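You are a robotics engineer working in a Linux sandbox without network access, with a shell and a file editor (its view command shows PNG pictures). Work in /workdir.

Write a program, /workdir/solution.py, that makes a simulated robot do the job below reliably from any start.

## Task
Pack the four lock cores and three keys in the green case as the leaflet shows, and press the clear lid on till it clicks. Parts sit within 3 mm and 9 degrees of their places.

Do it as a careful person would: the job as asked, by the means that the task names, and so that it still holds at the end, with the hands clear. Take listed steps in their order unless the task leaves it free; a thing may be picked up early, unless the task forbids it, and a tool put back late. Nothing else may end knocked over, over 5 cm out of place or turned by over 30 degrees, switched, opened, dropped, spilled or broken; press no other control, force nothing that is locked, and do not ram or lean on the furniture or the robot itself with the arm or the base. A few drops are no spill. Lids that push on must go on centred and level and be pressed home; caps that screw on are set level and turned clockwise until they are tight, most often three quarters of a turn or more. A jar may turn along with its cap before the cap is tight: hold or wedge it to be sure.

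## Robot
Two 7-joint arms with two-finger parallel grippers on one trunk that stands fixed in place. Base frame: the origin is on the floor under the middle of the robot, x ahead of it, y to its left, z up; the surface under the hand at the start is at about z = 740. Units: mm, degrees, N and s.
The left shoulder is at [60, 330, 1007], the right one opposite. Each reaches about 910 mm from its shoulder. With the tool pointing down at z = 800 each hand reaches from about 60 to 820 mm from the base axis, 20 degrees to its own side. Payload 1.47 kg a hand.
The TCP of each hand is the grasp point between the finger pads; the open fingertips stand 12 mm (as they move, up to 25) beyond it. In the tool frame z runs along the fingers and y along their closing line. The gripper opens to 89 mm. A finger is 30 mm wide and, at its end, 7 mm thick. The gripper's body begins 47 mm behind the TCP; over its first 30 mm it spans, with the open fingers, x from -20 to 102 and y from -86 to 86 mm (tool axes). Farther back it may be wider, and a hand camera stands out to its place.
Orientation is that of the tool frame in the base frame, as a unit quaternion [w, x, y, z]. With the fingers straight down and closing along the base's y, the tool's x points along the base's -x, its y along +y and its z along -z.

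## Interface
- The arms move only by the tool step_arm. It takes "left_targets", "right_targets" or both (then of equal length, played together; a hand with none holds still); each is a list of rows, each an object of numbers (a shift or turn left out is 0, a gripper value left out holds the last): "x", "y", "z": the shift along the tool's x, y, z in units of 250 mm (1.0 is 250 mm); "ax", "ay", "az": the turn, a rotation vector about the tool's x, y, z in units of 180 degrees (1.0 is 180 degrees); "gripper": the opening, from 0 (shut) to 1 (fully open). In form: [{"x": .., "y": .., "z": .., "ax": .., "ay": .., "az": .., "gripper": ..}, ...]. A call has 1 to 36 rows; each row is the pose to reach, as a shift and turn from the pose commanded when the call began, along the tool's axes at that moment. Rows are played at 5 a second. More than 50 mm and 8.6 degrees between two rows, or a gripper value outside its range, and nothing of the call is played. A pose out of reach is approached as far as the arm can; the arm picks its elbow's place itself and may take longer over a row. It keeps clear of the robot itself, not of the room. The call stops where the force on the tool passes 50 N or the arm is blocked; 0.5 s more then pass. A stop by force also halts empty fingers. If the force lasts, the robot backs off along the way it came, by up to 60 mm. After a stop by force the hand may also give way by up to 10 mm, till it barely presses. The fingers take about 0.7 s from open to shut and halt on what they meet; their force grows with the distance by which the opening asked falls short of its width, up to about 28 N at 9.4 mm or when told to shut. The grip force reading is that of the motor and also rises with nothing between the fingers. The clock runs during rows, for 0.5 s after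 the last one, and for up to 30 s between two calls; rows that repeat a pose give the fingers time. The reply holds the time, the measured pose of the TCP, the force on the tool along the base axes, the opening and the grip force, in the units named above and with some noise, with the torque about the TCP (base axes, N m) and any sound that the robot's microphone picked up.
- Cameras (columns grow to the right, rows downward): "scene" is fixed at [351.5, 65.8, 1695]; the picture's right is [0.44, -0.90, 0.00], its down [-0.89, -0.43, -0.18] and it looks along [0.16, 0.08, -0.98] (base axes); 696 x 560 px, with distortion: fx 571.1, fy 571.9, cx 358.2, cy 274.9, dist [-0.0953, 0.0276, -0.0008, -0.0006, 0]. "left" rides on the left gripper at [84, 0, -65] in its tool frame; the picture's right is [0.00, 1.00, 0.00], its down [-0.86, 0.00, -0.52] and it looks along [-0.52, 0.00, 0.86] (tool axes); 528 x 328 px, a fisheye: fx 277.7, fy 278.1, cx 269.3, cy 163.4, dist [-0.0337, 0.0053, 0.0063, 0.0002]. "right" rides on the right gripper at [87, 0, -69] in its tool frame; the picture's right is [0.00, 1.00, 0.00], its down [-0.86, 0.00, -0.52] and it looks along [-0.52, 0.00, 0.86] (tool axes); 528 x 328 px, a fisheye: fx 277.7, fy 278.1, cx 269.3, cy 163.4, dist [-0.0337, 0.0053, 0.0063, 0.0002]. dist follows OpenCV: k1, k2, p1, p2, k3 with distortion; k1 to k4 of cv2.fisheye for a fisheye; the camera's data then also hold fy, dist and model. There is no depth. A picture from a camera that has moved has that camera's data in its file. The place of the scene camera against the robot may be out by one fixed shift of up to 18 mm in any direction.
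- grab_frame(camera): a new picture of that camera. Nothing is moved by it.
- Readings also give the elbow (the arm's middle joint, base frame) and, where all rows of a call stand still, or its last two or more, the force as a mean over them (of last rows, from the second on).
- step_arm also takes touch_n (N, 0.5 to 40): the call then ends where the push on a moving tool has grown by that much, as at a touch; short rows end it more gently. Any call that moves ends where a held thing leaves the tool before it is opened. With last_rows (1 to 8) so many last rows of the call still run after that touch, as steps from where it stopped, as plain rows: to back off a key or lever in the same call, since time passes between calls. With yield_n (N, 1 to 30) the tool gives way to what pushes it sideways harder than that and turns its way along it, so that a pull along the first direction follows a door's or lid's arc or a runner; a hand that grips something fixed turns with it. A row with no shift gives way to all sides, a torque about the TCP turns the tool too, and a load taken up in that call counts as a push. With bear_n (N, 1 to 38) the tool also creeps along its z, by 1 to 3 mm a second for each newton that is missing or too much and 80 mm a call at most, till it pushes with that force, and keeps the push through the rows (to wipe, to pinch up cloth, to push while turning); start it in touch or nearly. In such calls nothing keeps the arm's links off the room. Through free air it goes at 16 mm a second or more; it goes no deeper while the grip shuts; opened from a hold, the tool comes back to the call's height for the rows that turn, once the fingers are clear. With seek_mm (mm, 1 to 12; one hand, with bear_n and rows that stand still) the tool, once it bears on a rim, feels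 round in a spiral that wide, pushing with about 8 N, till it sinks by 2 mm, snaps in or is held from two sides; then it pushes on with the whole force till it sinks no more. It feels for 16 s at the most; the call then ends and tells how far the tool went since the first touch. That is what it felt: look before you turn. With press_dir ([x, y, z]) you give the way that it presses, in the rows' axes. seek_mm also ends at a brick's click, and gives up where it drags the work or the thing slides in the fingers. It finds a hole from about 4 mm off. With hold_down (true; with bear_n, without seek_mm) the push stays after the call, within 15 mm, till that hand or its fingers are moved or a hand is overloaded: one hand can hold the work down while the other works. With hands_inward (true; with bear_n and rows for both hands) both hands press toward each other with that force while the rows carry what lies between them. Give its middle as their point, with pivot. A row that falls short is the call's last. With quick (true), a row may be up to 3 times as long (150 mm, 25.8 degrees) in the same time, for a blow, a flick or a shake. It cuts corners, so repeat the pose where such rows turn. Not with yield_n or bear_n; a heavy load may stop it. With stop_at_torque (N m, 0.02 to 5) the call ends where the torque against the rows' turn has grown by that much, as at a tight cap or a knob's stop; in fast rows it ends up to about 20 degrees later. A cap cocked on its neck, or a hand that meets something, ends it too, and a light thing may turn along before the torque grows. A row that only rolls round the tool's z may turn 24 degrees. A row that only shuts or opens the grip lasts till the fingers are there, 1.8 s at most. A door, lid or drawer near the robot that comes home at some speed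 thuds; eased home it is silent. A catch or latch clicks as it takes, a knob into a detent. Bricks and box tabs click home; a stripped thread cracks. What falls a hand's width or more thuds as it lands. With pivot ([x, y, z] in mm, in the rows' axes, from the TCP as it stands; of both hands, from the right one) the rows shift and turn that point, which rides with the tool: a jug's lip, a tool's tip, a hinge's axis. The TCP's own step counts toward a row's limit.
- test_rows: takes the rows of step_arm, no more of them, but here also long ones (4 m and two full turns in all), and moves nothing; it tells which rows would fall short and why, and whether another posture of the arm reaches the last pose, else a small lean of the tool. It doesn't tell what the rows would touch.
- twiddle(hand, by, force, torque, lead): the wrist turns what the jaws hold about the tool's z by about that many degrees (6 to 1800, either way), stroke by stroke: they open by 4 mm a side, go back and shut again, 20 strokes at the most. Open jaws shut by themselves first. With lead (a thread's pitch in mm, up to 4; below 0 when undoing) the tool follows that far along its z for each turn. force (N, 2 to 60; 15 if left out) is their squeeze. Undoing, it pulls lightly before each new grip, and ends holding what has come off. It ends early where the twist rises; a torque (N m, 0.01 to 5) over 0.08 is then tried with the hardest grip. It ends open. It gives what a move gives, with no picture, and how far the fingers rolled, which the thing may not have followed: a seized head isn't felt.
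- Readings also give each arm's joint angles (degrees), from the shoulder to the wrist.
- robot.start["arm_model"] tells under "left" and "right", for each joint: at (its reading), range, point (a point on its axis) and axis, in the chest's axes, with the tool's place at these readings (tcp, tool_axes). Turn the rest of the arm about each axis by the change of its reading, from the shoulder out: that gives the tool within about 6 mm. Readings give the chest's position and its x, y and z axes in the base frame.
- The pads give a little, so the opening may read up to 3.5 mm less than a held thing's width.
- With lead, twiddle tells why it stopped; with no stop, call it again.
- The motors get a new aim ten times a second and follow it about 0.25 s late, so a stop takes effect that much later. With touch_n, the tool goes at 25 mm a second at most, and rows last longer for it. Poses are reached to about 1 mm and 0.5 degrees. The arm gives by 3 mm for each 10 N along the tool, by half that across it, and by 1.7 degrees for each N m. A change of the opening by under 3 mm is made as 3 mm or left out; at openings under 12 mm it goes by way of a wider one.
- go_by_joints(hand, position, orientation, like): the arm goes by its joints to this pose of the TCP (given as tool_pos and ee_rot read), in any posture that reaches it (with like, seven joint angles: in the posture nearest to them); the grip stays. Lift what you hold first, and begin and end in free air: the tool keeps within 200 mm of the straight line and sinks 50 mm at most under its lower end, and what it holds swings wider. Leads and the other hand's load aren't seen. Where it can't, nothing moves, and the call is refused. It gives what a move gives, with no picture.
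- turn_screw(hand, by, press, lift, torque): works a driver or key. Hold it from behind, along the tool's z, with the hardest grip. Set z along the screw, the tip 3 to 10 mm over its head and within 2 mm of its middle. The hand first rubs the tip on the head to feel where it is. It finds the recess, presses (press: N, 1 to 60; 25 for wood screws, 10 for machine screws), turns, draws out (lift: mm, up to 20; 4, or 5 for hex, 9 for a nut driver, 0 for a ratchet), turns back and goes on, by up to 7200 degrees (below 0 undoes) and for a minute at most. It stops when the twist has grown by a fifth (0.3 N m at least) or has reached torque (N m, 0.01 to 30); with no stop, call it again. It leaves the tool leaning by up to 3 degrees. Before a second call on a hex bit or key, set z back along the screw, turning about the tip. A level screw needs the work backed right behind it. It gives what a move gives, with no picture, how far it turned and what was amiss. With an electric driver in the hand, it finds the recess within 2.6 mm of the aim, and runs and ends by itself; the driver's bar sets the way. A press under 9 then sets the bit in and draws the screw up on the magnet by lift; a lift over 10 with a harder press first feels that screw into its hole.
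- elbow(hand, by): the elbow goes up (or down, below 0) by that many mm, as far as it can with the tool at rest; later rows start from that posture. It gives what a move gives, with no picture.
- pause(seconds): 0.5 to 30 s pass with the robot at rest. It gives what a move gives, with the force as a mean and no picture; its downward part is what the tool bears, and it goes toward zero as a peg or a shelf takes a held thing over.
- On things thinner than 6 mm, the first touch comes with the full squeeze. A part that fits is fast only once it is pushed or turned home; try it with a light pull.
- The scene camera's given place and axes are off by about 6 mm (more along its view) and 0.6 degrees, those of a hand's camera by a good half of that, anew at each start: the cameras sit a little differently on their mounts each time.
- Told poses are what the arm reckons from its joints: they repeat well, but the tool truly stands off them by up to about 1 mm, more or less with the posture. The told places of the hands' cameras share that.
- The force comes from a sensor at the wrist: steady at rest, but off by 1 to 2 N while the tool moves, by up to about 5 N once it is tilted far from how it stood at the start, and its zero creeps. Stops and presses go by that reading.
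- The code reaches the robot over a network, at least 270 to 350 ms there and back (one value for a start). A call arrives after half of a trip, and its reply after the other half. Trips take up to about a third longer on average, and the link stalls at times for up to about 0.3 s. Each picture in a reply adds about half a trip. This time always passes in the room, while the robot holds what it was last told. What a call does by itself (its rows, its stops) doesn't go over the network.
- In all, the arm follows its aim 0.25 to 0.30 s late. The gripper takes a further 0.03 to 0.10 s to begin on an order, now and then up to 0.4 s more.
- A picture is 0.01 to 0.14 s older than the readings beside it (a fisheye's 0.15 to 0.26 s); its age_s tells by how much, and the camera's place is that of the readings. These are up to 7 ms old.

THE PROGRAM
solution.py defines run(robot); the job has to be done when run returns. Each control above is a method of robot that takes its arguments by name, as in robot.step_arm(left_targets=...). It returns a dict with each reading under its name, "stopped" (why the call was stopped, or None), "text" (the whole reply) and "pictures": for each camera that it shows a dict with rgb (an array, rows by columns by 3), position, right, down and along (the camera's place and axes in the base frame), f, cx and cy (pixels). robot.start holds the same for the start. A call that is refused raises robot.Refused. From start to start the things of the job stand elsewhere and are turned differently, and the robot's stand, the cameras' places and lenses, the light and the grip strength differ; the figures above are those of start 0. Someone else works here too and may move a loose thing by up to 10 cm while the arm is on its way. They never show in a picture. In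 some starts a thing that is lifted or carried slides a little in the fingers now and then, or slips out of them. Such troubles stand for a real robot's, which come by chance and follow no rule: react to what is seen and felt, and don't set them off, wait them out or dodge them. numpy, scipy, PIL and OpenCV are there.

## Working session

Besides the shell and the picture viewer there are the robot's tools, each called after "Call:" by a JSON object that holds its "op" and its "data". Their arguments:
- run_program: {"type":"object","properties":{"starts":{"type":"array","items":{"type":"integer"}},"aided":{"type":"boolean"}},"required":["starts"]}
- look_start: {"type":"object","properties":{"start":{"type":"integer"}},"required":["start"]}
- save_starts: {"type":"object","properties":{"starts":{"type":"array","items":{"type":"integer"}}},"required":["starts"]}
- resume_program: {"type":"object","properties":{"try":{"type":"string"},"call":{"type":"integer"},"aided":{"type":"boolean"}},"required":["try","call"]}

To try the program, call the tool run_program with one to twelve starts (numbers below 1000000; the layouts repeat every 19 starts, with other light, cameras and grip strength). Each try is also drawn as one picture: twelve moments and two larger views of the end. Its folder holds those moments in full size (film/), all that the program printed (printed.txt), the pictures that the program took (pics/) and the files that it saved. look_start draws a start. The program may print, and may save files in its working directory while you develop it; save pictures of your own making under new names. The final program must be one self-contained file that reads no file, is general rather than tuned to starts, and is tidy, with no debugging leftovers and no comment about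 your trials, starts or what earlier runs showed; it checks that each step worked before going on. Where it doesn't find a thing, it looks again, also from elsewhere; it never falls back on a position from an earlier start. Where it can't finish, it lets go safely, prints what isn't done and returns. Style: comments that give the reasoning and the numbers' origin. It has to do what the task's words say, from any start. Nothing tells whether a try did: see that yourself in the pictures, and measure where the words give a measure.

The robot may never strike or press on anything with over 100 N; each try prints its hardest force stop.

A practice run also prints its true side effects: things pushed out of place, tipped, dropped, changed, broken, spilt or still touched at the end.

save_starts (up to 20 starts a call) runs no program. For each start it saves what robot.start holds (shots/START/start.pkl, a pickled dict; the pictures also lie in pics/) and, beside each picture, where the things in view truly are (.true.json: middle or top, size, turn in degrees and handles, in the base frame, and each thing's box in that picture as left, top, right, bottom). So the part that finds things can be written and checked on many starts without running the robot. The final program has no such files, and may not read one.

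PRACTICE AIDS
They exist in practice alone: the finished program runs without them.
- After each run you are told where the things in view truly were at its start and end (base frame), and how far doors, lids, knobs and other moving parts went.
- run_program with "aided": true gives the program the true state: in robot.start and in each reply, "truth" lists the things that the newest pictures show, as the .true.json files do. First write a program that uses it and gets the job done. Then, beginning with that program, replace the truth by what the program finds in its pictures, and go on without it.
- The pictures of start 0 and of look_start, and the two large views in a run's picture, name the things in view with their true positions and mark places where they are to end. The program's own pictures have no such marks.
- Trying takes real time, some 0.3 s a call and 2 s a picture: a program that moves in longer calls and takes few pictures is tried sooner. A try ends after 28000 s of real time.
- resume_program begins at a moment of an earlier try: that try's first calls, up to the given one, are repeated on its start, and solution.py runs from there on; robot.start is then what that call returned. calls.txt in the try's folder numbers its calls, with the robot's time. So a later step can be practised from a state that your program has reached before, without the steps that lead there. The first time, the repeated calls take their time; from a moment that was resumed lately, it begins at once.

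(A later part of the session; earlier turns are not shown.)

```bash
cd /workdir/dev; wc -l *.py; cat build.sh; cat p1_motion.py
```

```text
    52 ba0.py
    39 base.py
    47 cam.py
    60 collect.py
    29 ds.py
    31 e1.py
    32 e2.py
    33 e3.py
    13 e4.py
    14 lg.py
   261 p1_motion.py
   244 p2_vision.py
    94 p3_find.py
   319 p4_things.py
   443 p5_job.py
    33 rec.py
    10 sheet.py
    12 t_b.py
    12 t_c.py
    11 t_c2.py
    15 t_cal.py
    49 t_cal2.py
    42 t_d.py
    55 t_d2.py
    26 t_d3.py
    34 t_f.py
    27 t_f2.py
    25 t_g.py
    31 t_h.py
    13 t_k.py
     5 t_l.py
    18 t_ly.py
    16 t_m.py
    25 t_p.py
    35 t_s.py
    20 t_s2.py
    12 t_s3.py
     9 t_v.py
  2246 total
cd /workdir/dev; cat p1_motion.py p2_vision.py p3_find.py p4_things.py p5_job.py $1 rec.py > ../solution.py; python3 -m pyflakes ../solution.py 2>/dev/null; python3 -c "import ast;ast.parse(open('/workdir/solution.py').read())"
"""Pack four lock cores and three keys in the green case and press its lid on."""
import functools
import itertools
from collections import namedtuple

import cv2
import numpy as np
from scipy.optimize import least_squares
from scipy.spatial.transform import Rotation

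X, Y, Z = np.eye(3)


class Trouble(Exception):
    """A step did not work; the text says which."""


# ---------------------------------------------------------------- geometry

def turn(axis, degrees):
    return cv2.Rodrigues(np.radians(degrees) * np.asarray(axis, float))[0]


def unit(v):
    v = np.asarray(v, float)
    return v / np.maximum(np.linalg.norm(v, axis=-1, keepdims=True), 1e-9)


def wrap(degrees, period=360):
    return (degrees + period / 2) % period - period / 2


def heading(v):
    return np.degrees(np.arctan2(v[1], v[0]))


def spoke(degrees):
    return np.array([np.cos(np.radians(degrees)), np.sin(np.radians(degrees)), 0])


def corners(low, high):
    return np.array(list(itertools.product(*zip(low, high))), float)


class Pose:
    """A place and an attitude; a @ b is b, given in a's frame, seen from outside."""

    def __init__(self, p=(0, 0, 0), R=np.eye(3)):
        self.p, self.R = np.array(p, float), np.array(R, float)

    def __matmul__(self, other):
        return Pose(self.p + self.R @ other.p, self.R @ other.R)

    def __call__(self, points):
        return np.asarray(points, float) @ self.R.T + self.p

    def inverse(self):
        return Pose(-self.R.T @ self.p, self.R.T)

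    def shifted(self, by):
        return Pose(self.p + by, self.R)

    def toward(self, other, share):
        twist = Rotation.from_matrix(self.R.T @ other.R).as_rotvec()
        return Pose(self.p + share * (other.p - self.p),
                    self.R @ Rotation.from_rotvec(share * twist).as_matrix())

    def gap(self, other):
        """Distance (mm) and angle (degrees) to another pose."""
        return (np.linalg.norm(other.p - self.p),
                np.degrees(Rotation.from_matrix(self.R.T @ other.R).magnitude()))

    @property
    def yaw(self):
        return heading(self.R[:, 0])


def level(p, yaw=0.0):
    return Pose(p, turn(Z, yaw))


FINGERS_DOWN = np.diag([-1.0, 1.0, -1.0])


def attitude(yaw, pitch=0.0, roll=0.0):
    """Tool attitude. At yaw 0 the fingers close along y and the camera is on the robot's
    side; pitch leans the hand about the closing line, above 0 toward its camera."""
    return turn(Z, yaw) @ turn(X, roll) @ turn(Y, -pitch) @ FINGERS_DOWN


def split(R):
    """An attitude as a yaw (degrees) and then a lean (a level rotation vector)."""
    axis = np.cross(-Z, R[:, 2])
    lean = unit(axis) * np.arctan2(np.linalg.norm(axis), -R[2, 2])
    return heading((Rotation.from_rotvec(-lean).as_matrix() @ R @ FINGERS_DOWN)[:, 0]), lean


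# ---------------------------------------------------------------- the arms

FULL_OPENING = 88.8
CAMERA = (85, 0, -67)  # a hand's camera in the tool frame, near enough for planning
REACH = 628  # shoulder to wrist joint; the arm is straight at 649 and is driven to about 638
WRIST_BACK, WRIST_ASIDE = 247, 76  # the wrist joint from the TCP, from the arm model
WRIST_GAP = 25  # the last joint ends about where the camera faces the shoulder: stay this far off


def fingertip(opening):
    """How far the fingertips stand beyond the TCP (they swing on links; found by touch)."""
    return np.interp(opening, [0, 17, 25, 40, 62, 75, 89], [24.8, 25.3, 25.2, 24.3, 20.8, 17.5, 12.3])


def gripper_boxes(opening):
    """The gripper as boxes (low, high) in the tool frame: the body, the camera, the wrist, and
    each finger's end, shank and links (from the data sheet and the hand's own pictures)."""
    tip, half = fingertip(opening), opening / 2
    boxes = [((-20, -52, -150), (38, 52, -50)), ((66, -18, -100), (104, 18, -47)), ((-45, -45, -260), (45, 45, -120))]
    for near, far, high, low in ((0, 7, 0, 19), (0, 14, 18, 43), (-3, 24, 40, 58), (-3, 46 - half / 10, 56, 100)):
        for side in (-1, 1):
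            y0, y1 = sorted((side * (half + near), side * (half + far)))
            boxes.append(((-15, y0, tip - low), (15, y1, tip - high)))
    return boxes


def skin(low, high, spacing):
    """Points all over the surface of a box."""
    axes = [np.linspace(a, b, int(np.ceil((b - a) / spacing)) + 1) for a, b in zip(low, high)]
    points = np.stack(np.meshgrid(*axes), -1).reshape(-1, 3)
    return points[(np.isclose(points, low) | np.isclose(points, high)).any(1)]


@functools.lru_cache(maxsize=None)
def gripper_skin(opening):
    """Closest together on the fingers, which go between things."""
    return np.vstack([skin(*box, spacing) for box, spacing in
                      zip(gripper_boxes(opening), (18, 13, 45, 4, 4, 8, 8, 15, 15, 22, 22))])


# What is learnt of a hand's camera at each start: the error of its told place, and its colour cast.
Mount = namedtuple("Mount", "fix cast")


class Hand:
    """One arm, driven by poses in the base frame."""

    def __init__(self, robot, side):
        self.robot, self.side = robot, side
        self.sign = 1 if side == "left" else -1
        chest = Pose(robot.start["chest position"], np.array(robot.start["chest axes"]).T)
        self.shoulder = chest(robot.start["arm_model"][side]["point"][0])
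        self.heard = ""
        self.read(robot.start)
        self.aim = self.pose
        self.settled = False
        self.mount = Mount(Pose(), np.ones(3))
        self.case = None  # the case's pose as this arm reckons it

    def read(self, reply):
        w, x, y, z = reply[self.side + "_ee_rot"]
        self.pose = Pose(reply[self.side + "_tool_pos"], Rotation.from_quat([x, y, z, w]).as_matrix())
        self.opening = reply[self.side + "_gripper_width"]
        self.squeeze = reply[self.side + "_finger_force"]
        self.force = np.array(reply[self.side + "_force"], float)
        self.joints = reply[self.side + "_joint angles"]
        self.stopped = reply["stopped"]
        self.heard += str(reply.get("heard", ""))

    def stretch(self, pose):
        """Distance from the shoulder to the wrist joint, with that joint on the near side."""
        wrist = pose.p - WRIST_BACK * pose.R[:, 2] - self.shoulder
        along = wrist @ pose.R[:, 2]
        return np.hypot(along, np.linalg.norm(wrist - along * pose.R[:, 2]) - WRIST_ASIDE)

    def winding(self, pose):
        """The last joint's angle, 0 to 360 from one of its ends to the other."""
        return (split(pose.R)[0] - heading(pose.p - self.shoulder)) % 360

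    def reaches(self, pose):
        return self.stretch(pose) < REACH and WRIST_GAP < self.winding(pose) < 360 - WRIST_GAP

    def route(self, start, goal, step, swing):
        """Poses from start to goal, turning the way round that the last joint allows."""
        (yaw0, lean0), (yaw1, lean1) = split(start.R), split(goal.R)
        spin = wrap(yaw1 - yaw0)
        spin += 360 * round((self.winding(goal) - self.winding(start) - spin) / 360)
        angle = np.hypot(spin, np.degrees(np.linalg.norm(lean1 - lean0)))
        count = max(1, int(np.ceil(max(start.gap(goal)[0] / step, angle / swing))))
        return [Pose(start.p + t * (goal.p - start.p),
                     Rotation.from_rotvec(lean0 + t * (lean1 - lean0)).as_matrix() @ attitude(yaw0 + t * spin))
                for t in np.arange(1, count + 1) / count]

    def rows(self, poses, opening=None):
        rows = []
        for pose in poses:
            step = self.aim.inverse() @ pose
            values = np.r_[step.p / 250, Rotation.from_matrix(step.R).as_rotvec() / np.pi]
            rows.append(dict(zip(("x", "y", "z", "ax", "ay", "az"), map(float, values))))
            if opening is not None:
                rows[-1]["gripper"] = float(np.clip(opening / FULL_OPENING, 0, 1))
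        return rows

    def play(self, poses, opening=None, tolerance=5, **options):
        """Runs through the poses; tells whether the arm got to the last one unstopped."""
        self.settled = False
        for first in range(0, len(poses), 36):
            part = poses[first:first + 36]
            self.read(self.robot.step_arm(**{self.side + "_targets": self.rows(part, opening)}, **options))
            distance, angle = self.pose.gap(part[-1])
            if self.stopped or distance > tolerance or angle > 3:
                self.aim = self.pose
                return False
            self.aim = part[-1]
        return True

    def path(self, start, goals, step=40, swing=7.5):
        poses = [start]
        for goal in goals:
            poses += self.route(poses[-1], goal, step, swing)
        return poses[1:]

    def can_follow(self, goals):
        """Asks the robot, which also knows its joints' ends, its trunk and the other arm."""
        rows = self.rows(self.path(self.aim, goals, 400, 45)[:36])
        return "fall short" not in self.robot.test_rows(**{self.side + "_targets": rows})["text"]

    def move(self, *goals, step=40):
        if not self.play(self.path(self.aim, goals, step)):
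            raise Trouble(f"the {self.side} arm was stopped on its way ({self.stopped})")

    def feel(self, goal, force, step):
        """Goes straight to the goal unless it touches something; tells whether it got there."""
        return self.play(self.path(self.aim, [goal], step), touch_n=force)

    def rest(self):
        """Lets the arm settle. The joints move in steps worth half a millimetre, so the
        record of the commanded pose is drawn only part of the way to each reading."""
        if not self.settled:
            self.read(self.robot.pause(seconds=0.5))
            self.aim = self.aim.toward(self.pose, 1.0 if self.aim.gap(self.pose)[0] > 1.5 else 0.3)
            self.settled = True

    def set_opening(self, opening):
        self.play([self.aim], opening)

    def reset_posture(self, pose):
        """Goes to the pose by the joints, into the plain posture with the elbow up."""
        x, y, z, w = Rotation.from_matrix(pose.R).as_quat()
        like = [-self.sign * heading(pose.p - self.shoulder), 15, 0, 95, 0, 70,
                self.sign * (self.winding(pose) - 180)]
        self.read(self.robot.go_by_joints(hand=self.side, position=pose.p.tolist(),
                                          orientation=[w, x, y, z], like=[float(a) for a in like]))
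        self.aim, self.settled = self.pose, False

    def raise_elbow(self):
        """The elbow drifts sideways over many turns of the hand, which costs reach."""
        if abs(self.joints[2]) > 35:
            self.read(self.robot.elbow(hand=self.side, by=150))

    def look(self):
        self.rest()
        picture = self.robot.grab_frame(camera=self.side)["pictures"][self.side]
        return View(picture, self.mount, self.pose, self.opening)
```

```bash
cd /workdir/dev; cat p2_vision.py p3_find.py
```

```text
# ---------------------------------------------------------------- pictures

class View:
    """One picture and the camera that took it."""

    def __init__(self, picture, mount=Mount(Pose(), np.ones(3)), tool=None, opening=None):
        axes = np.array([picture["right"], picture["down"], picture["along"]], float).T
        self.told = Pose(picture["position"], Rotation.from_matrix(axes).as_matrix())
        self.camera = self.told @ mount.fix
        self.focal = np.array([picture["f"], picture["fy"]], float)
        self.middle = np.array([picture["cx"], picture["cy"]], float)
        self.dist = np.array(picture["dist"], float)
        self.fisheye = picture["model"] == "fisheye"
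        # Each camera has its own brightness: scale the picture by its median.
        rgb = cv2.GaussianBlur(np.asarray(picture["rgb"], np.float32), (0, 0), 0.7)
        self.rgb = rgb * np.float32(110 / max(np.median(rgb), 20) / mount.cast)
        self.tool = tool
        self.free = np.zeros(rgb.shape[:2], np.uint8)
        self.free[3:-3, 3:-3] = 1
        if tool is not None:
            rows, columns = np.indices(self.free.shape)
            self.free[np.hypot(columns - self.middle[0], rows - self.middle[1]) > 282] = 0  # the lens's rim
            self.free[-22:] = 0  # the gripper's body
            for low, high in gripper_boxes(opening)[3:]:
                self.hide(tool(corners(low, high)))

    def hide(self, points, margin=2):
        """Marks the outline of a solid, given by points on it, as blocking the view."""
        if self.camera.inverse()(points)[:, 2].min() > 5:
            hull = cv2.convexHull(np.round(self.project(points)).astype(np.int32))
            cv2.fillConvexPoly(self.free, hull, 0)
            cv2.polylines(self.free, [hull], True, 0, 2 * margin + 1)

    def project(self, points):
        q = (np.asarray(points, float) - self.camera.p) @ self.camera.R
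        k = self.dist
        if self.fisheye:
            r = np.hypot(q[..., 0], q[..., 1]) + 1e-9
            t = np.arctan2(r, q[..., 2])
            s = np.minimum(t * t, 2)
            flat = q[..., :2] * (t * (1 + s * (k[0] + s * (k[1] + s * (k[2] + s * k[3])))) / r)[..., None]
        else:
            x, y = q[..., 0] / q[..., 2], q[..., 1] / q[..., 2]
            s = np.minimum(x * x + y * y, 1)
            g = 1 + s * (k[0] + s * (k[1] + s * k[4]))
            flat = np.stack([x * g + 2 * k[2] * x * y + k[3] * (s + 2 * x * x),
                             y * g + 2 * k[3] * x * y + k[2] * (s + 2 * y * y)], -1)
        return flat * self.focal + self.middle

    def sample(self, pixels, image=None):
        """The picture's values at these pixels, and whether each is in plain sight."""
        shape = pixels.shape[:-1]
        flat = pixels.astype(np.float32).reshape(-1, 2)
        flat = np.resize(flat, (-(-len(flat) // 1000), 1000, 2))  # remap takes no long rows
        count = int(np.prod(shape))
        image = self.rgb if image is None else image
        values = cv2.remap(image, flat, None, cv2.INTER_LINEAR).reshape((-1,) + image.shape[2:])[:count]
        seen = cv2.remap(self.free, flat, None, cv2.INTER_NEAREST).ravel()[:count] > 0
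        return values.reshape(shape + image.shape[2:]), seen.reshape(shape)

    def from_above(self, frame, low, high, grain):
        """The picture as a map of the frame's xy plane: rows along x, columns along y."""
        x, y = np.meshgrid(np.arange(low[0], high[0], grain), np.arange(low[1], high[1], grain), indexing="ij")
        return self.sample(self.project(frame(np.stack([x, y, 0 * x], -1))))


class Edges:
    """Points on a thing's edges, the edges' directions, and for each whether the picture
    is known to darken (1) or brighten (-1) toward the inside of its loop, or neither (0)."""

    def __init__(self, points, along, shade=0):
        self.points, self.along = np.asarray(points, float), np.asarray(along, float)
        self.shade = np.broadcast_to(shade, len(self.points))

    def __add__(self, other):
        return Edges(np.vstack([self.points, other.points]), np.vstack([self.along, other.along]),
                     np.r_[self.shade, other.shade])

    def placed(self, pose):
        return Edges(pose(self.points), self.along @ pose.R.T, self.shade)


def line(a, b, count, shade=0):
    a, b = np.array(a, float), np.array(b, float)
    return Edges(a + np.outer(np.arange(1, count + 1) / (count + 1), b - a), np.tile(unit(b - a), (count, 1)), shade)


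def rectangle(middle, half, counts, shade=0):
    ring = np.array(middle, float) + [(sx * half[0], sy * half[1], 0) for sx, sy in ((1, -1), (1, 1), (-1, 1), (-1, -1))]
    sides = [line(ring[i], ring[(i + 1) % 4], counts[(i + 1) % 2], shade) for i in range(4)]
    return sum(sides[1:], sides[0])


def outline(view, points):
    """The order in which points of a convex solid make up its outline in the picture."""
    return cv2.convexHull(view.project(points).astype(np.float32), returnPoints=False).ravel()


def arc(middle, radius, count, first=0.0, span=360.0, shade=0):
    a = np.radians(first + span * (np.arange(count) + 0.5) / count)
    return Edges(np.array(middle, float) + radius * np.c_[np.cos(a), np.sin(a), 0 * a],
                 np.c_[-np.sin(a), np.cos(a), 0 * a], shade)


def edge_profiles(view, edges, offsets):
    """How sharply the picture changes across each edge point, at these offsets (px) from it."""
    pixels = view.project(edges.points)
    along = unit(view.project(edges.points + 0.3 * edges.along) - pixels)
    across = np.stack([-along[..., 1], along[..., 0]], -1)
    middle = pixels[..., None, :] + offsets[:, None] * across[..., None, :]
    ahead, seen_ahead = view.sample(middle + 0.75 * across[..., None, :])
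    behind, seen_behind = view.sample(middle - 0.75 * across[..., None, :])
    change, shade = ahead - behind, edges.shade[:, None]
    sharp = np.where(shade == 0, np.sqrt((change ** 2).mean(-1)), shade * change.mean(-1))
    return pixels, across, sharp, (seen_ahead & seen_behind).all(-1)


def find_edges(view, edges, reach):
    """The clearest edge within reach (px) of each point: its pixel, its normal, whether it
    was found and whether the point is in sight."""
    offsets = np.arange(-reach - 0.5, reach + 0.6, 0.5)
    pixels, across, sharp, seen = edge_profiles(view, edges, offsets)
    peaks = (sharp[:, 1:-1] >= sharp[:, :-2]) & (sharp[:, 1:-1] > sharp[:, 2:])
    best = (peaks * sharp[:, 1:-1] * (1 - 0.5 * (offsets[1:-1] / reach) ** 2)).argmax(1) + 1
    a, b, c = (sharp[np.arange(len(best)), best + i] for i in (-1, 0, 1))
    offset = offsets[best] + 0.25 * (a - c) / np.minimum(a - 2 * b + c, -1e-6)
    return pixels + offset[:, None] * across, across, seen & (b >= a) & (b > c) & (b > 3), seen


def fit_edges(views, model, start, doubt, reaches=(4, 2.5, 1.5, 1.5)):
    """Adjusts numbers until model(numbers, view) lies on the pictures' edges. doubt is how far
    each may be from start. Returns them, and the share of the points in sight that agree."""
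    numbers, start, doubt = np.array(start, float), np.array(start, float), np.array(doubt, float)
    for reach in reaches:
        found = [find_edges(view, model(numbers, view), reach) for view in views]

        def misses(trial):
            return np.concatenate([((view.project(model(trial, view).points) - pixels) * across).sum(1)[good]
                                   for view, (pixels, across, good, _) in zip(views, found)])

        def residuals(trial):
            miss = misses(trial)
            scale = reach / 4  # misses beyond this count less and less
            return np.r_[np.sign(miss) * scale * np.sqrt(np.log1p((miss / scale) ** 2)), 0.5 * (trial - start) / doubt]

        numbers = least_squares(residuals, numbers, x_scale=doubt, diff_step=None, max_nfev=12).x
    in_sight = sum(seen.sum() for *_, seen in found)
    return numbers, (np.abs(misses(numbers)) < 0.8).sum() / max(in_sight, 15)


# ---------------------------------------------------------------- the kit

# Sizes are in mm, measured in calibrated close-ups. The case's frame has its origin in the
# middle of the foam's top, x from the cores' row to the keys' row, y to the left.
TABLE, BOARD, FOAM = 740.0, 749.0, 776.0  # heights of the tops
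HOLES = [np.array([-12.0, y, 0]) for y in (42, 14, -14, -42)]
SLOTS = [np.array([15.0, y, 0]) for y in (38, 0, -38)]  # black, black, brass (by the yellow tag)
CASE_EDGES = sum([arc(hole, 7.3, 16, shade=1) for hole in HOLES]
                 + [rectangle(slot, (1.4, 4), (2, 5), 1) for slot in SLOTS]
                 + [rectangle((21.75, -38, 0), (2.4, 11.2), (2, 8), -1)],
                 rectangle((0, 0, 0), (26, 59), (10, 20)))
BOARD_HALF, CASE_ON_BOARD = (130, 230), (-50, 0)


def find_board(views):
    """The wooden board's pose, or None. Wood is the one large thing that is much redder
    than it is blue: take the rectangle of the board's size that holds most of it."""
    low, high, grain = np.array([250.0, -650.0]), (1100, 650), 4.0
    size = tuple(int(2 * half / grain) for half in BOARD_HALF[::-1])
    best = 0.4, None
    for yaw in range(-12, 13, 2):
        frame, wood = level((0, 0, BOARD), yaw), 0
        for view in views:
            rgb, seen = view.from_above(frame, low, high, grain)
            warmth = np.log((rgb[..., 0] + 5) / (rgb[..., 2] + 5))
            wood |= seen & (warmth > np.median(warmth[seen]) + 0.15) & (rgb[..., 0] > rgb[..., 1])
        share = cv2.blur(wood.astype(np.float32), size, borderType=cv2.BORDER_CONSTANT)
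        if share.max() > best[0]:
            middle = low + grain * np.argwhere(share > share.max() - 0.002).mean(0)
            best = share.max(), frame @ Pose((*middle, 0))
    return best[1]


def spot_case(view, guess, reach=45):
    """A first place for the case: where the picture is darker in the holes and slots than on
    the foam round them, and the foam darker than the tag."""
    marks = np.array(HOLES + SLOTS + [(21.75, -38, 0)])
    inner = marks[:, None] + np.array([[(0, y, 0) for y in np.linspace(-s, s, 4)] for s in [4.5] * 4 + [2.5] * 3 + [8]])
    around = np.array([[(a, 0, 0), (-a, 0, 0), (0, b, 0), (0, -b, 0)] for a, b in [(10, 10)] * 4 + [(4, 7)] * 3 + [(3.5, 14)]])
    steps = np.arange(-reach, reach + 0.1, 1.0)
    shifts = np.stack([*np.meshgrid(steps, steps), np.zeros((len(steps),) * 2)], -1).reshape(-1, 1, 1, 3)
    grey, best = np.log(view.rgb.mean(2) + 8), (0, None)
    for yaw, height in itertools.product((-3, 0, 3), (-6, 0, 6)):
        frame = guess @ level((0, 0, height), yaw)
        inside, seen = view.sample(view.project(frame(inner + shifts)), grey)
        outside, _ = view.sample(view.project(frame(marks[:, None] + around + shifts)), grey)
        contrast = (np.median(outside, -1) - inside.mean(-1)) * ([1] * 7 + [-1])
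        score = (np.clip(contrast, -0.4, 0.4) * seen.all(-1)).mean(-1)
        if score.max() > best[0]:
            best = score.max(), frame @ Pose(shifts[score.argmax(), 0, 0])
    return best[1] if best[0] > 0.2 else None


def fit_case(views, guess, reaches=(4, 2.5, 1.5, 1.5)):
    """The case's pose, and how well its edges agree with the pictures."""
    numbers, agreement = fit_edges(views, lambda n, _: CASE_EDGES.placed(level(n[:3], n[3])),
                                   [*guess.p, guess.yaw], [3, 3, 1, 1], reaches)
    return level(numbers[:3], numbers[3]), agreement


def calibrate(views, guess):
    """A hand camera's Mount and the case's pose, from views of the case with the hand turned
    this way and that, or None. The told axes are far better than such views could make them."""
    pairs = []
    for view in views:
        spot = spot_case(view, guess)
        if spot is not None:
            case, agreement = fit_case([view], spot, (6, 4, 2.5, 1.5, 1.5))
            if agreement > 0.55:
                pairs.append((view, find_edges(view, CASE_EDGES.placed(case), 1.5), case))
    if len(pairs) < 3:
        return None

    def unpack(n):
        return Pose(n[:3], Rotation.from_rotvec(n[3:6], degrees=True).as_matrix()), level(n[6:9], n[9])

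    def residuals(n):
        fix, case = unpack(n)
        misses = [n[:6] / [1, 1, 2, 0.05, 0.05, 0.03], [(n[8] - FOAM) / 0.1]]
        for view, (pixels, across, good, _), _ in pairs:
            view.camera = view.told @ fix
            miss = ((view.project(case(CASE_EDGES.points)) - pixels) * across).sum(1)[good]
            misses.append(miss / (1 + miss ** 2) ** 0.25)
        return np.concatenate(misses)

    numbers = least_squares(residuals, [0] * 6 + [*pairs[0][2].p, pairs[0][2].yaw]).x
    if np.median(np.abs(residuals(numbers))) > 0.8:
        return None
    fix, case = unpack(numbers)
    grey_strip = case(line((4, -50, 0), (4, 50, 0), 20).points)  # the foam between the rows
    cast = np.median([view.sample(view.project(grey_strip))[0] for view, _, _ in pairs], (0, 1))
    return Mount(fix, cast / cast.mean()), case


# ---------------------------------------------------------------- finding the loose things

class Chart:
    """A level patch of the room, cut into cells, on which the pictures vote. A thing's face
    has its true size and place here, in every picture, if it lies at the chart's height."""

    def __init__(self, middle, half, grain):
        self.frame, self.grain = Pose(middle), grain
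        self.half = np.ceil(np.array(half) / grain) * grain
        x, y = np.meshgrid(*(np.arange(-h, h, grain) for h in self.half), indexing="ij")
        self.points = self.frame(np.stack([x, y, 0 * x], -1))

    def at(self, image, offset):
        """For each cell, the image's value this far (mm) from it."""
        shift = np.float32([[1, 0, offset[1] / self.grain], [0, 1, offset[0] / self.grain]])
        return cv2.warpAffine(image, shift, image.shape[1::-1], flags=cv2.INTER_LINEAR | cv2.WARP_INVERSE_MAP,
                              borderMode=cv2.BORDER_REPLICATE)

    def vote(self, views, judge, margin, slack=1):
        """The mean over the pictures of judge(chart, log colours), a list of score maps. Steep
        looks count most, and a picture may be off by slack cells."""
        total, weights = 0.0, np.zeros(self.points.shape[:2], np.float32)
        for view in views:
            rgb, seen = view.sample(view.project(self.points))
            seen = cv2.erode(seen.astype(np.uint8), np.ones((2 * int(margin / self.grain) + 1,) * 2))
            steepness = unit(view.camera.p - self.points)[..., 2].astype(np.float32)
            weight = seen * (steepness > 0.45) * steepness ** 4
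            scores = [cv2.dilate(np.maximum(score, 0), np.ones((2 * slack + 1,) * 2))
                      for score in judge(self, np.log(rgb + 10))]
            total, weights = total + weight * np.array(scores), weights + weight
        return total / (weights + 0.005)


def face_score(chart, colour):
    """A core's face: an even disc of 17 mm. It mirrors the lamp and is then white, or else is
    as grey as the table and shows its keyway, a dark bar of 8 by 2.5 mm just off the middle."""
    spokes = [spoke(a) for a in np.arange(0, 360, 22.5)]
    inner, outer = (np.array([chart.at(colour, r * s) for s in spokes]) for r in (6.5, 10.5))
    grey, face = colour.mean(2), inner.mean((0, 3))
    rim = np.minimum(np.sqrt(((inner - outer) ** 2).mean(-1)) / 0.08, 1).mean(0)
    uneven = np.sqrt(((inner - inner.mean(0)) ** 2).mean(-1)).mean(0)
    white = np.partition((inner - outer).mean(-1), 1, axis=0)[1]
    bar = np.max([np.minimum(face, np.minimum(chart.at(grey, 5 * s), chart.at(grey, -2.5 * s)) + 0.15)
                  - np.max([chart.at(grey, 1.3 * s + t * np.cross(Z, s)) for t in (-2.7, 0, 2.7)], 0)
                  for s in spokes], 0)
    marks = np.minimum(np.clip(white / 0.3, 0, 1) + np.clip(bar / 0.5, 0, 1), 1)
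    warm = (inner[..., 0] - inner[..., 2]).mean(0)
    # Holes are darker than 4.2 (half the picture's median), wood is warmer than 0.25.
    return [0.6 * rim + marks - 5 * uneven - 3 * np.maximum(4.2 - face, 0) - 3 * np.maximum(warm - 0.25, 0)]


def streak_score(chart, colour, headings):
    """A lying core, for each heading: the lamp makes a bright streak of its whole length
    between dark flanks, which ends with the core."""
    grey, scores = colour[..., 2], []  # in blue, wood and brass are dark
    for along in map(spoke, headings):
        across = 4.7 * np.cross(Z, along)
        ridge = np.minimum(grey - np.maximum(chart.at(grey, across), chart.at(grey, -across)), 0.7)
        stations = [chart.at(ridge, t * along) for t in (-10, -5, 0, 5, 10)]
        beyond = np.maximum(*(chart.at(ridge, t * along) for t in (-18, 18)))
        scores.append(1.5 * (np.min(stations, 0) + np.mean(stations, 0) - np.maximum(beyond, 0)))
    return scores


def edge_score(chart, colour):
    """Edges, for twelve directions 15 degrees apart. Faint ones count as much as strong ones."""
    dx, dy = (cv2.Sobel(colour, cv2.CV_32F, a, 1 - a) / 8 for a in (0, 1))
    strength = [np.sqrt(((dx * s[0] + dy * s[1]) ** 2).mean(-1)) for s in map(spoke, range(90, 270, 15))]
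    return [np.minimum((strength[i] - strength[i - 6]) / 0.05, 1) for i in range(12)]


def peaks(chart, scores, least):
    """(score, place, index of the score map) of the local maxima above least."""
    best = scores.max(0)
    found = np.argwhere((best > least) & (best == cv2.dilate(best, np.ones((7, 7)))))
    return [(best[i, j], chart.points[i, j], scores[:, i, j].argmax()) for i, j in found]


def find_leaflet(views, board):
    """The foot of the leaflet behind the board, where the table gives way to white paper."""
    def brightening(chart, colour):
        return [np.minimum(chart.at(colour, 3 * board.R[:, 0]) - chart.at(colour, -3 * board.R[:, 0]), 0.4).mean(2)]

    chart = Chart((*board((175, 0, 0))[:2], TABLE), (70, 110), 1.0)
    score, best = chart.vote(views, brightening, 4, 0)[0], (0.2, None)
    for x, yaw in itertools.product(range(142, 210), range(-8, 9)):
        foot = board @ level((x, 0, TABLE - BOARD), yaw)
        cells = (foot(np.outer(np.arange(-90, 91, 10), Y)) - chart.points[0, 0]).round().astype(int)
        value = score[cells[:, 0].clip(0, len(score) - 1), cells[:, 1]].mean()
        if value > best[0]:
            best = value, foot @ Pose((-4, 0, 0))  # the paper's thickness and the blur
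    return best[1]
```

```bash
cd /workdir/dev; cat p4_things.py
```

```text
# ---------------------------------------------------------------- what is in the way

# An upright obstacle that reaches down to the table: a rectangle, grown all round by a radius.
Block = namedtuple("Block", "x y yaw half_x half_y top radius")


def block(frame, middle, half, top, radius=0.0):
    return Block(*frame((*middle, 0))[:2], frame.yaw, *half, top, radius)


def distances(blocks, points):
    """The distance (below 0: depth) of each point to each block."""
    x, y, yaw, half_x, half_y, top, radius = np.array(blocks, np.float32).T[..., None]
    points = np.asarray(points, np.float32).reshape(-1, 3)
    dx, dy, above = points[:, 0] - x, points[:, 1] - y, points[:, 2] - top
    cos, sin = np.cos(np.radians(yaw)), np.sin(np.radians(yaw))
    u, v = np.abs(dx * cos + dy * sin) - half_x, np.abs(dy * cos - dx * sin) - half_y
    aside = np.hypot(np.maximum(u, 0), np.maximum(v, 0)) + np.minimum(np.maximum(u, v), 0) - radius
    return np.where((aside > 0) & (above > 0), np.hypot(aside, above), np.maximum(aside, above))


class Room:
    """The kit's fixtures and the board's neighbours, placed by the case, and the loose things."""

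    def __init__(self, case):
        self.things = []
        self.place(case)

    def place(self, case):
        self.case = level((*case.p[:2], FOAM), case.yaw)
        self.board = board = self.case @ Pose((-CASE_ON_BOARD[0], -CASE_ON_BOARD[1], BOARD - FOAM))
        self.leaflet = board @ Pose((148, 0, TABLE - BOARD))  # as near as it can stand, till it is seen
        # Fingers may come close to what things rest on: these tops are taken 1.5 mm low.
        self.floors = [block(board, (0, 0), (2000, 2000), TABLE - 1.5), block(board, (0, 0), BOARD_HALF, BOARD - 1.5)]
        self.foam = block(case, (0, 0), (26, 59), FOAM - 1.5)
        self.base = block(case, (0, 0), (38, 71), 762)  # with the jig that holds it
        self.holders = [block(case, (x, 150), (13, 42), 763) for x in (35, -25)]
        self.stands = [block(case, (-25, -138), (8, 41), 763), block(case, (35, -138), (8, 14), 763)]
        self.neighbours = [block(board, (0, 540), (140, 180), 786), block(board, (0, 540), (120, 150), 895),
                           block(board, (40, -520), (200, 150), 781)]  # basket, its heap, folded shirts

    def blocks(self, without=None):
        return (self.floors + [self.foam, self.base] + self.holders + self.stands + self.neighbours
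                + [thing.block() for thing in self.things if thing is not without])

    def gaps(self, points, blocks):
        """How far the points stay from each block, and from the leaflet, which leans back 20 degrees."""
        paper = self.leaflet.inverse()(points) @ (turn(Y, 20) @ -X)
        return np.r_[distances(blocks, points).min(1), paper.min()]

    def bare(self, points, height, room):
        """Where a thing could rest at this height with so much room round its middle."""
        on = distances([self.floors[1], self.foam], points * [1, 1, 0])
        ground = {TABLE: on[0] > 4, BOARD: (on[0] < 2) & (on[1] > 0), FOAM: on[1] < 0}[height]
        others = self.stands + self.neighbours + [t.block() for t in self.things if t.packed or isinstance(t, Lid)]
        ground &= distances(others + [self.base] * (height != FOAM), points * [1, 1, 0]).min(0) > room
        return (ground & (self.leaflet.inverse()(points)[..., 0].ravel() < -room)).reshape(points.shape[:-1])

    def ground(self, point):
        return BOARD if distances(self.floors[1:], point * [1, 1, 0])[0, 0] < 0 else TABLE

    def free_spots(self, thing):
        """Places on the bare table in front of the board, to set a thing down in between."""
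        spots = [self.board((-195, y, TABLE - BOARD)) for y in (40, -40, 120, -120, 200)]
        return [spot for spot in spots if all(np.linalg.norm((other.pose.p - spot)[:2]) > 70
                                              for other in self.things if other is not thing and not other.packed)]


# ---------------------------------------------------------------- the things to pack

# A way to hold a thing. tool: the hand in the thing's frame as it shuts; held: the same once
# it has shut; width: what the jaws then read; opening: before; rough: only good for moving it.
Grip = namedtuple("Grip", "tool held width opening cost rough")


def pinch(point, R, width, bite, aside=0.0):
    """The tool pose that has the point between the pads, bite mm up from the fingertips."""
    return Pose(np.array(point) - R @ (aside, 0, fingertip(width) - bite), R)


class Thing:
    """Its frame has the origin in the middle of its top, and z up, as it stands in the case."""
    spins = (0, 180)  # turns about z that leave it looking the same
    shorts = (0,)  # how far short of its seat it may be let go, to sink by itself
    distance = 85  # from the TCP to the thing's top, for a close look
    packed, snags = False, 0

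    def __init__(self, pose):
        self.pose = pose

    @property
    def upright(self):
        return self.pose.R[2, 2] > 0.95

    @property
    def middle(self):
        return self.pose((0, 0, -self.height / 2))

    @property
    def box(self):
        return (-self.half[0], -self.half[1], -self.height), (*self.half, 0)

    def block(self):
        points = self.pose(corners(*self.box))
        middle, size, yaw = cv2.minAreaRect(points[:, :2].astype(np.float32))
        return Block(*middle, yaw, size[0] / 2, size[1] / 2, points[:, 2].max(), 0)

    def alike(self, pose):
        return [pose @ level((0, 0, 0), spin) for spin in self.spins]

    def letting_go(self, grip):
        """The opening that frees it."""
        return max(self.release, grip.width + 6)

    def in_between(self, spots):
        """Lists of poses to set it down in, if it can't go into the case at once; best first."""
        return []


class Core(Thing):
    name, half, height = "lock core", (8.5, 8.5), 27
    depth, release, push = 15, 22.5, 20  # mm into the foam; opening to let go; N to seat it
    spins, shorts = range(0, 360, 15), (0, 4, 8)
    FLANGE, BODY, SAG = 16.4, 12.2, 6  # as the jaws read; lying, the thin end sags by 6 degrees
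    flange_known = False

    @classmethod
    def lying(cls, middle, ground, flange_heading):
        return Pose((*middle[:2], ground + 7.1), turn(Z, flange_heading) @ turn(Y, 90 - cls.SAG)) @ Pose((0, 0, 13.5))

    def block(self):
        return Block(*self.pose.p[:2], 0, 0, 0, self.pose.p[2], 8.5) if self.upright else super().block()

    def in_between(self, spots):
        standing = [pose for spot in spots for pose in self.alike(Pose(spot + self.height * Z))]
        lying = [self.lying(spot, spot[2], yaw) for spot in spots[:1] for yaw in range(0, 360, 15)]
        return [standing] if self.upright else [standing, lying]

    def grips(self):
        flange = np.array([0, 0, -1.2])
        if self.upright:
            tools = [pinch(flange, attitude(0, pitch), self.FLANGE, 5.5) for pitch in range(-30, 31, 10)]
            return [Grip(tool, tool, self.FLANGE, 30, 0, False) for tool in tools]
        grips, own, yaw = [], self.pose.inverse(), heading(self.pose.R[:, 2])
        for side, pitch in itertools.product((0, 180), (-25, -12, 0, 12, 18, 25)):
            # The flange's middle is 8.3 mm over the ground, so a leaning pad takes it near its low corner.
            aside = np.sign(pitch) * max(15 - 3.1 / max(np.sin(np.radians(abs(pitch))), 0.1), 0)
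            tool = own @ pinch(self.pose(flange), attitude(yaw + side, pitch), self.FLANGE, 4 if pitch else 6.5, aside)
            grips.append(Grip(tool, tool, self.FLANGE, 28, 0, True))
        for side, aside in itertools.product((90, -90), (0, 6, -6, 11, -11)):  # by its ends, beside a wall
            tool = own @ pinch(self.middle, attitude(yaw + side), self.height, 5.5, aside)
            grips.append(Grip(tool, tool, self.height, 36, 4 + abs(aside) / 4, True))
        return grips

    def edges(self, view, pose):
        """The face's rim, and below it the outline of the body."""
        eye = heading(pose.inverse()(view.camera.p))
        side = 6.05 * spoke(eye + 90)
        edges = arc((0, 0, 0), 8.05, 24) + arc((0, 0, -self.height), 6.05, 8, eye - 80, 160)
        for flank in (side, -side):
            edges += line(flank - 13 * Z, flank - self.height * Z, 6)
        return edges.placed(pose)

    def measure(self, views, room):
        """Finds it again in close views and measures its pose; tells whether it is there."""
        return self.measure_standing(views) if self.upright else self.measure_lying(views)

    def measure_standing(self, views):
        # At the board's edge, only two close views tell whether it is on the board or on the table.
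        starts = []
        for height in {TABLE + self.height, BOARD + self.height, round(self.pose.p[2])}:
            chart = Chart((*self.pose.p[:2], height), (36, 36), 1.0)
            starts += [point for _, point, _ in sorted(peaks(chart, chart.vote(views, face_score, 4), 0.5),
                                                       key=lambda peak: -peak[0])[:2]]
        fits = [fit_edges(views, lambda n, view: self.edges(view, Pose(n)), start, (2, 2, 2), (3, 2, 1.5))
                for start in starts if np.linalg.norm((start - self.pose.p)[:2]) < 17]
        place, agreement = max(fits, key=lambda fit: fit[1], default=(None, 0))
        if agreement > 0.45:
            self.pose = Pose(place)
        return agreement > 0.45

    def measure_lying(self, views):
        ground, middle, yaw = self.middle[2] - 7.1, self.middle, heading(self.pose.R[:, 2])
        for half, grain, turns in ((40, 1.5, np.arange(-90, 90, 10)), (24, 0.5, np.arange(-10, 11, 2))):
            chart = Chart((*middle[:2], ground + 11), (half, half), grain)
            scores = chart.vote(views, lambda c, colour: streak_score(c, colour, yaw + turns), 1, int(grain > 1))
            index, row, column = np.unravel_index(scores.argmax(), scores.shape)
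            middle, yaw = chart.points[row, column], yaw + turns[index]
        if scores.max() < 0.6:
            return False
        ends = [self.lying(middle, ground, yaw + end) for end in (0, 180)]
        clearness = np.array([[flange_score(view, pose) for pose in ends] for view in views])
        self.pose = ends[0 if self.flange_known else clearness[clearness.all(1)].sum(0).argmax()]
        return True


def flange_score(view, pose):
    """How clearly the flange of a lying core stands out from its body at this end; 0 if unseen."""
    eye, steps = heading(pose.inverse()(view.camera.p)), np.arange(-3, 3.1, 0.5)
    ears = [arc((0, 0, z), 8.3, 5, eye + first, 70) for z in (0, -2.5) for first in (55, -125)]
    ears += [line(8.3 * spoke(eye + a) + Z, 8.3 * spoke(eye + a) - 3.5 * Z, 3) for a in (90, -90)]
    ears, shifts = sum(ears[1:], ears[0]), np.array([(0, y, z) for y in steps for z in steps])
    tries = Edges((ears.points + shifts[:, None]).reshape(-1, 3), np.tile(ears.along, (len(shifts), 1)))
    _, _, sharp, seen = edge_profiles(view, tries.placed(pose), np.zeros(1))
    return seen.all() * np.minimum(sharp, 12).reshape(len(shifts), -1).mean(1).max()


def find_cores(views, room, middle, half):
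    """The loose cores in a patch of the room, the clearest first."""
    found, headings = [], np.arange(0, 180, 15)
    for ground in (TABLE, BOARD, FOAM):
        faces, streaks = (Chart((*middle[:2], ground + up), half, 1.5) for up in (Core.height, 11))
        bare = room.bare(faces.points, ground, 4)
        if ground != FOAM:  # there, each slot looks like a keyway
            for score, point, _ in peaks(faces, bare * faces.vote(views, face_score, 10), 0.9):
                found.append((score, Core(Pose(point))))
        scores = streaks.vote(views, lambda chart, colour: streak_score(chart, colour, headings), 12)
        for score, point, index in peaks(streaks, bare * scores, 0.9):
            found.append((score, Core(Core.lying(point, ground, headings[index]))))
    cores = []
    for _, core in sorted(found, key=lambda pair: -pair[0]):
        if all(np.linalg.norm((core.middle - other.middle)[:2]) > 16 for other in cores):
            cores.append(core)
    return cores


class Key(Thing):
    height, depth, release, push = 48, 21, 14, 15

    def __init__(self, pose, brass):
        super().__init__(pose)
        self.name, self.half = ("brass key", (1.45, 10.8)) if brass else ("black key", (2.5, 10.8))
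        # The head is a plate 20.5 mm high with its corners cut off.
        self.head = np.array([(a * self.half[0], b * y, z) for y, z in ((6.7, 0), (10.8, -4.1), (10.8, -16.1), (6.4, -20.5))
                              for a in (-1, 1) for b in (-1, 1)])

    def grips(self):
        width = 2 * self.half[0]
        tools = [pinch((0, 0, -9), attitude(90, pitch), width, 5) for pitch in range(-35, 36, 5)]
        return [Grip(tool, tool, width, 20, 0, False) for tool in tools]

    def edges(self, view, pose, like):
        """The head's top, and its outline as seen at the pose like."""
        ring, edges = self.head[outline(view, like(self.head))], rectangle((0, 0, 0), (self.half[0], 6.7), (3, 5))
        for a, b in zip(ring, np.roll(ring, -1, 0)):
            edges += line(a, b, int(np.linalg.norm(b - a) / 2.5) + 1)
        return edges.placed(pose)

    def measure(self, views, room):
        fits = [fit_edges(views, lambda n, view: self.edges(view, self.pose.shifted(n), self.pose),
                          (*shift, 0), (2, 2, 1), (3, 2, 1.5)) for shift in itertools.product((0, -2.5, 2.5), repeat=2)]
        shift, agreement = max(fits, key=lambda fit: fit[1])
        if agreement > 0.5:
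            self.pose = self.pose.shifted(shift)
        return agreement > 0.5


class Lid(Thing):
    name, half, height = "lid", (29.4, 62.3), 47
    depth, release, push = 15, 72, 44
    distance, WALL = 115, 2.4

    def in_between(self, spots):
        return [[level(spot + self.height * Z, yaw) for spot in spots for yaw in (0, 180)]]

    def grips(self):
        grips, width = [], 2 * self.half[0]
        for pitch, along in itertools.product(range(-35, 36, 5), (0, 20, -20)):
            tool = pinch((0, along, -11), attitude(90, pitch), width, 10)
            grips += [Grip(tool, tool, width, opening, abs(along) / 6 + (76 - opening) / 5, False) for opening in (76, 70)]
        # Out of reach otherwise: with the closing line tilted, the light lid tips to fit the pads.
        for pitch, roll in itertools.product(range(-30, 31, 15), (12, -12, 20, -20, 28, -28)):
            tool, held = (pinch((0, 0, -14 - deeper), attitude(90, pitch, tilt), width, 10)
                          for tilt, deeper in ((roll, 0), (0, abs(roll) / 2)))
            grips.append(Grip(tool, held, width, 88, 3, True))
        return grips

    def edges(self, view, pose, like):
        """The top's edges, and the rim: its outside where the wall is seen from outside, else its inside."""
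        eye, edges = like.inverse()(view.camera.p), rectangle((0, 0, -0.2), self.half, (8, 16))
        for axis, sign in itertools.product((0, 1), (1, -1)):
            out, along = sign * np.eye(3)[axis], np.eye(3)[1 - axis] * (self.half[1 - axis] - self.WALL)
            middle = out * (self.half[axis] - self.WALL * (eye @ out < self.half[axis])) - self.height * Z
            edges += line(middle - along, middle + along, (16, 8)[axis])
        return edges.placed(pose)

    def measure(self, views, room):
        lid = find_lid(views, room, self.middle, (30, 30))
        if lid is None:
            return False
        fits = [fit_edges(views, lambda n, view: self.edges(view, start @ level(n[:3], n[3]), start),
                          (0, 0, 0, 0), (4, 4, 1, 3), (6, 4, 2.5, 1.5)) + (start,) for start in (lid.pose, self.pose)]
        numbers, agreement, start = max(fits, key=lambda fit: fit[1])
        if agreement > 0.45:
            self.pose = start @ level(numbers[:3], numbers[3])
        return agreement > 0.45


def find_lid(views, room, middle, half):
    """The lid where the edges of its top and of its rim are all seen best, or None."""
    best = 0.84, None
    for ground in (BOARD, TABLE):
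        charts = [Chart((*middle[:2], ground + up), np.array(half) + 70, 2.0) for up in (0, Lid.height)]
        edges = sum(chart.vote(views, edge_score, 2) for chart in charts) / 2
        ground_points = charts[0].points * [1, 1, 0]
        on_board, off_case = (distances([b], ground_points).reshape(edges.shape[1:]) for b in (room.floors[1], room.base))
        allowed = (on_board < 5 if ground == BOARD else on_board > 25) & (off_case > 15)
        allowed &= room.leaflet.inverse()(ground_points)[..., 0] < -20
        allowed &= (np.abs(ground_points - middle)[..., :2] < half).all(-1)
        for yaw in range(0, 180, 5):
            rim = rectangle((0, 0, 0), Lid.half, (5, 10)).placed(level((0, 0, 0), yaw))
            score = allowed * np.mean([charts[0].at(edges[round(heading(along) / 15) % 12], point)
                                       for point, along in zip(rim.points, rim.along)], 0)
            if score.max() > best[0]:
                place = charts[1].points[score > score.max() - 0.01].mean(0)
                best = score.max(), Lid(level(place, yaw))
    return best[1]
```

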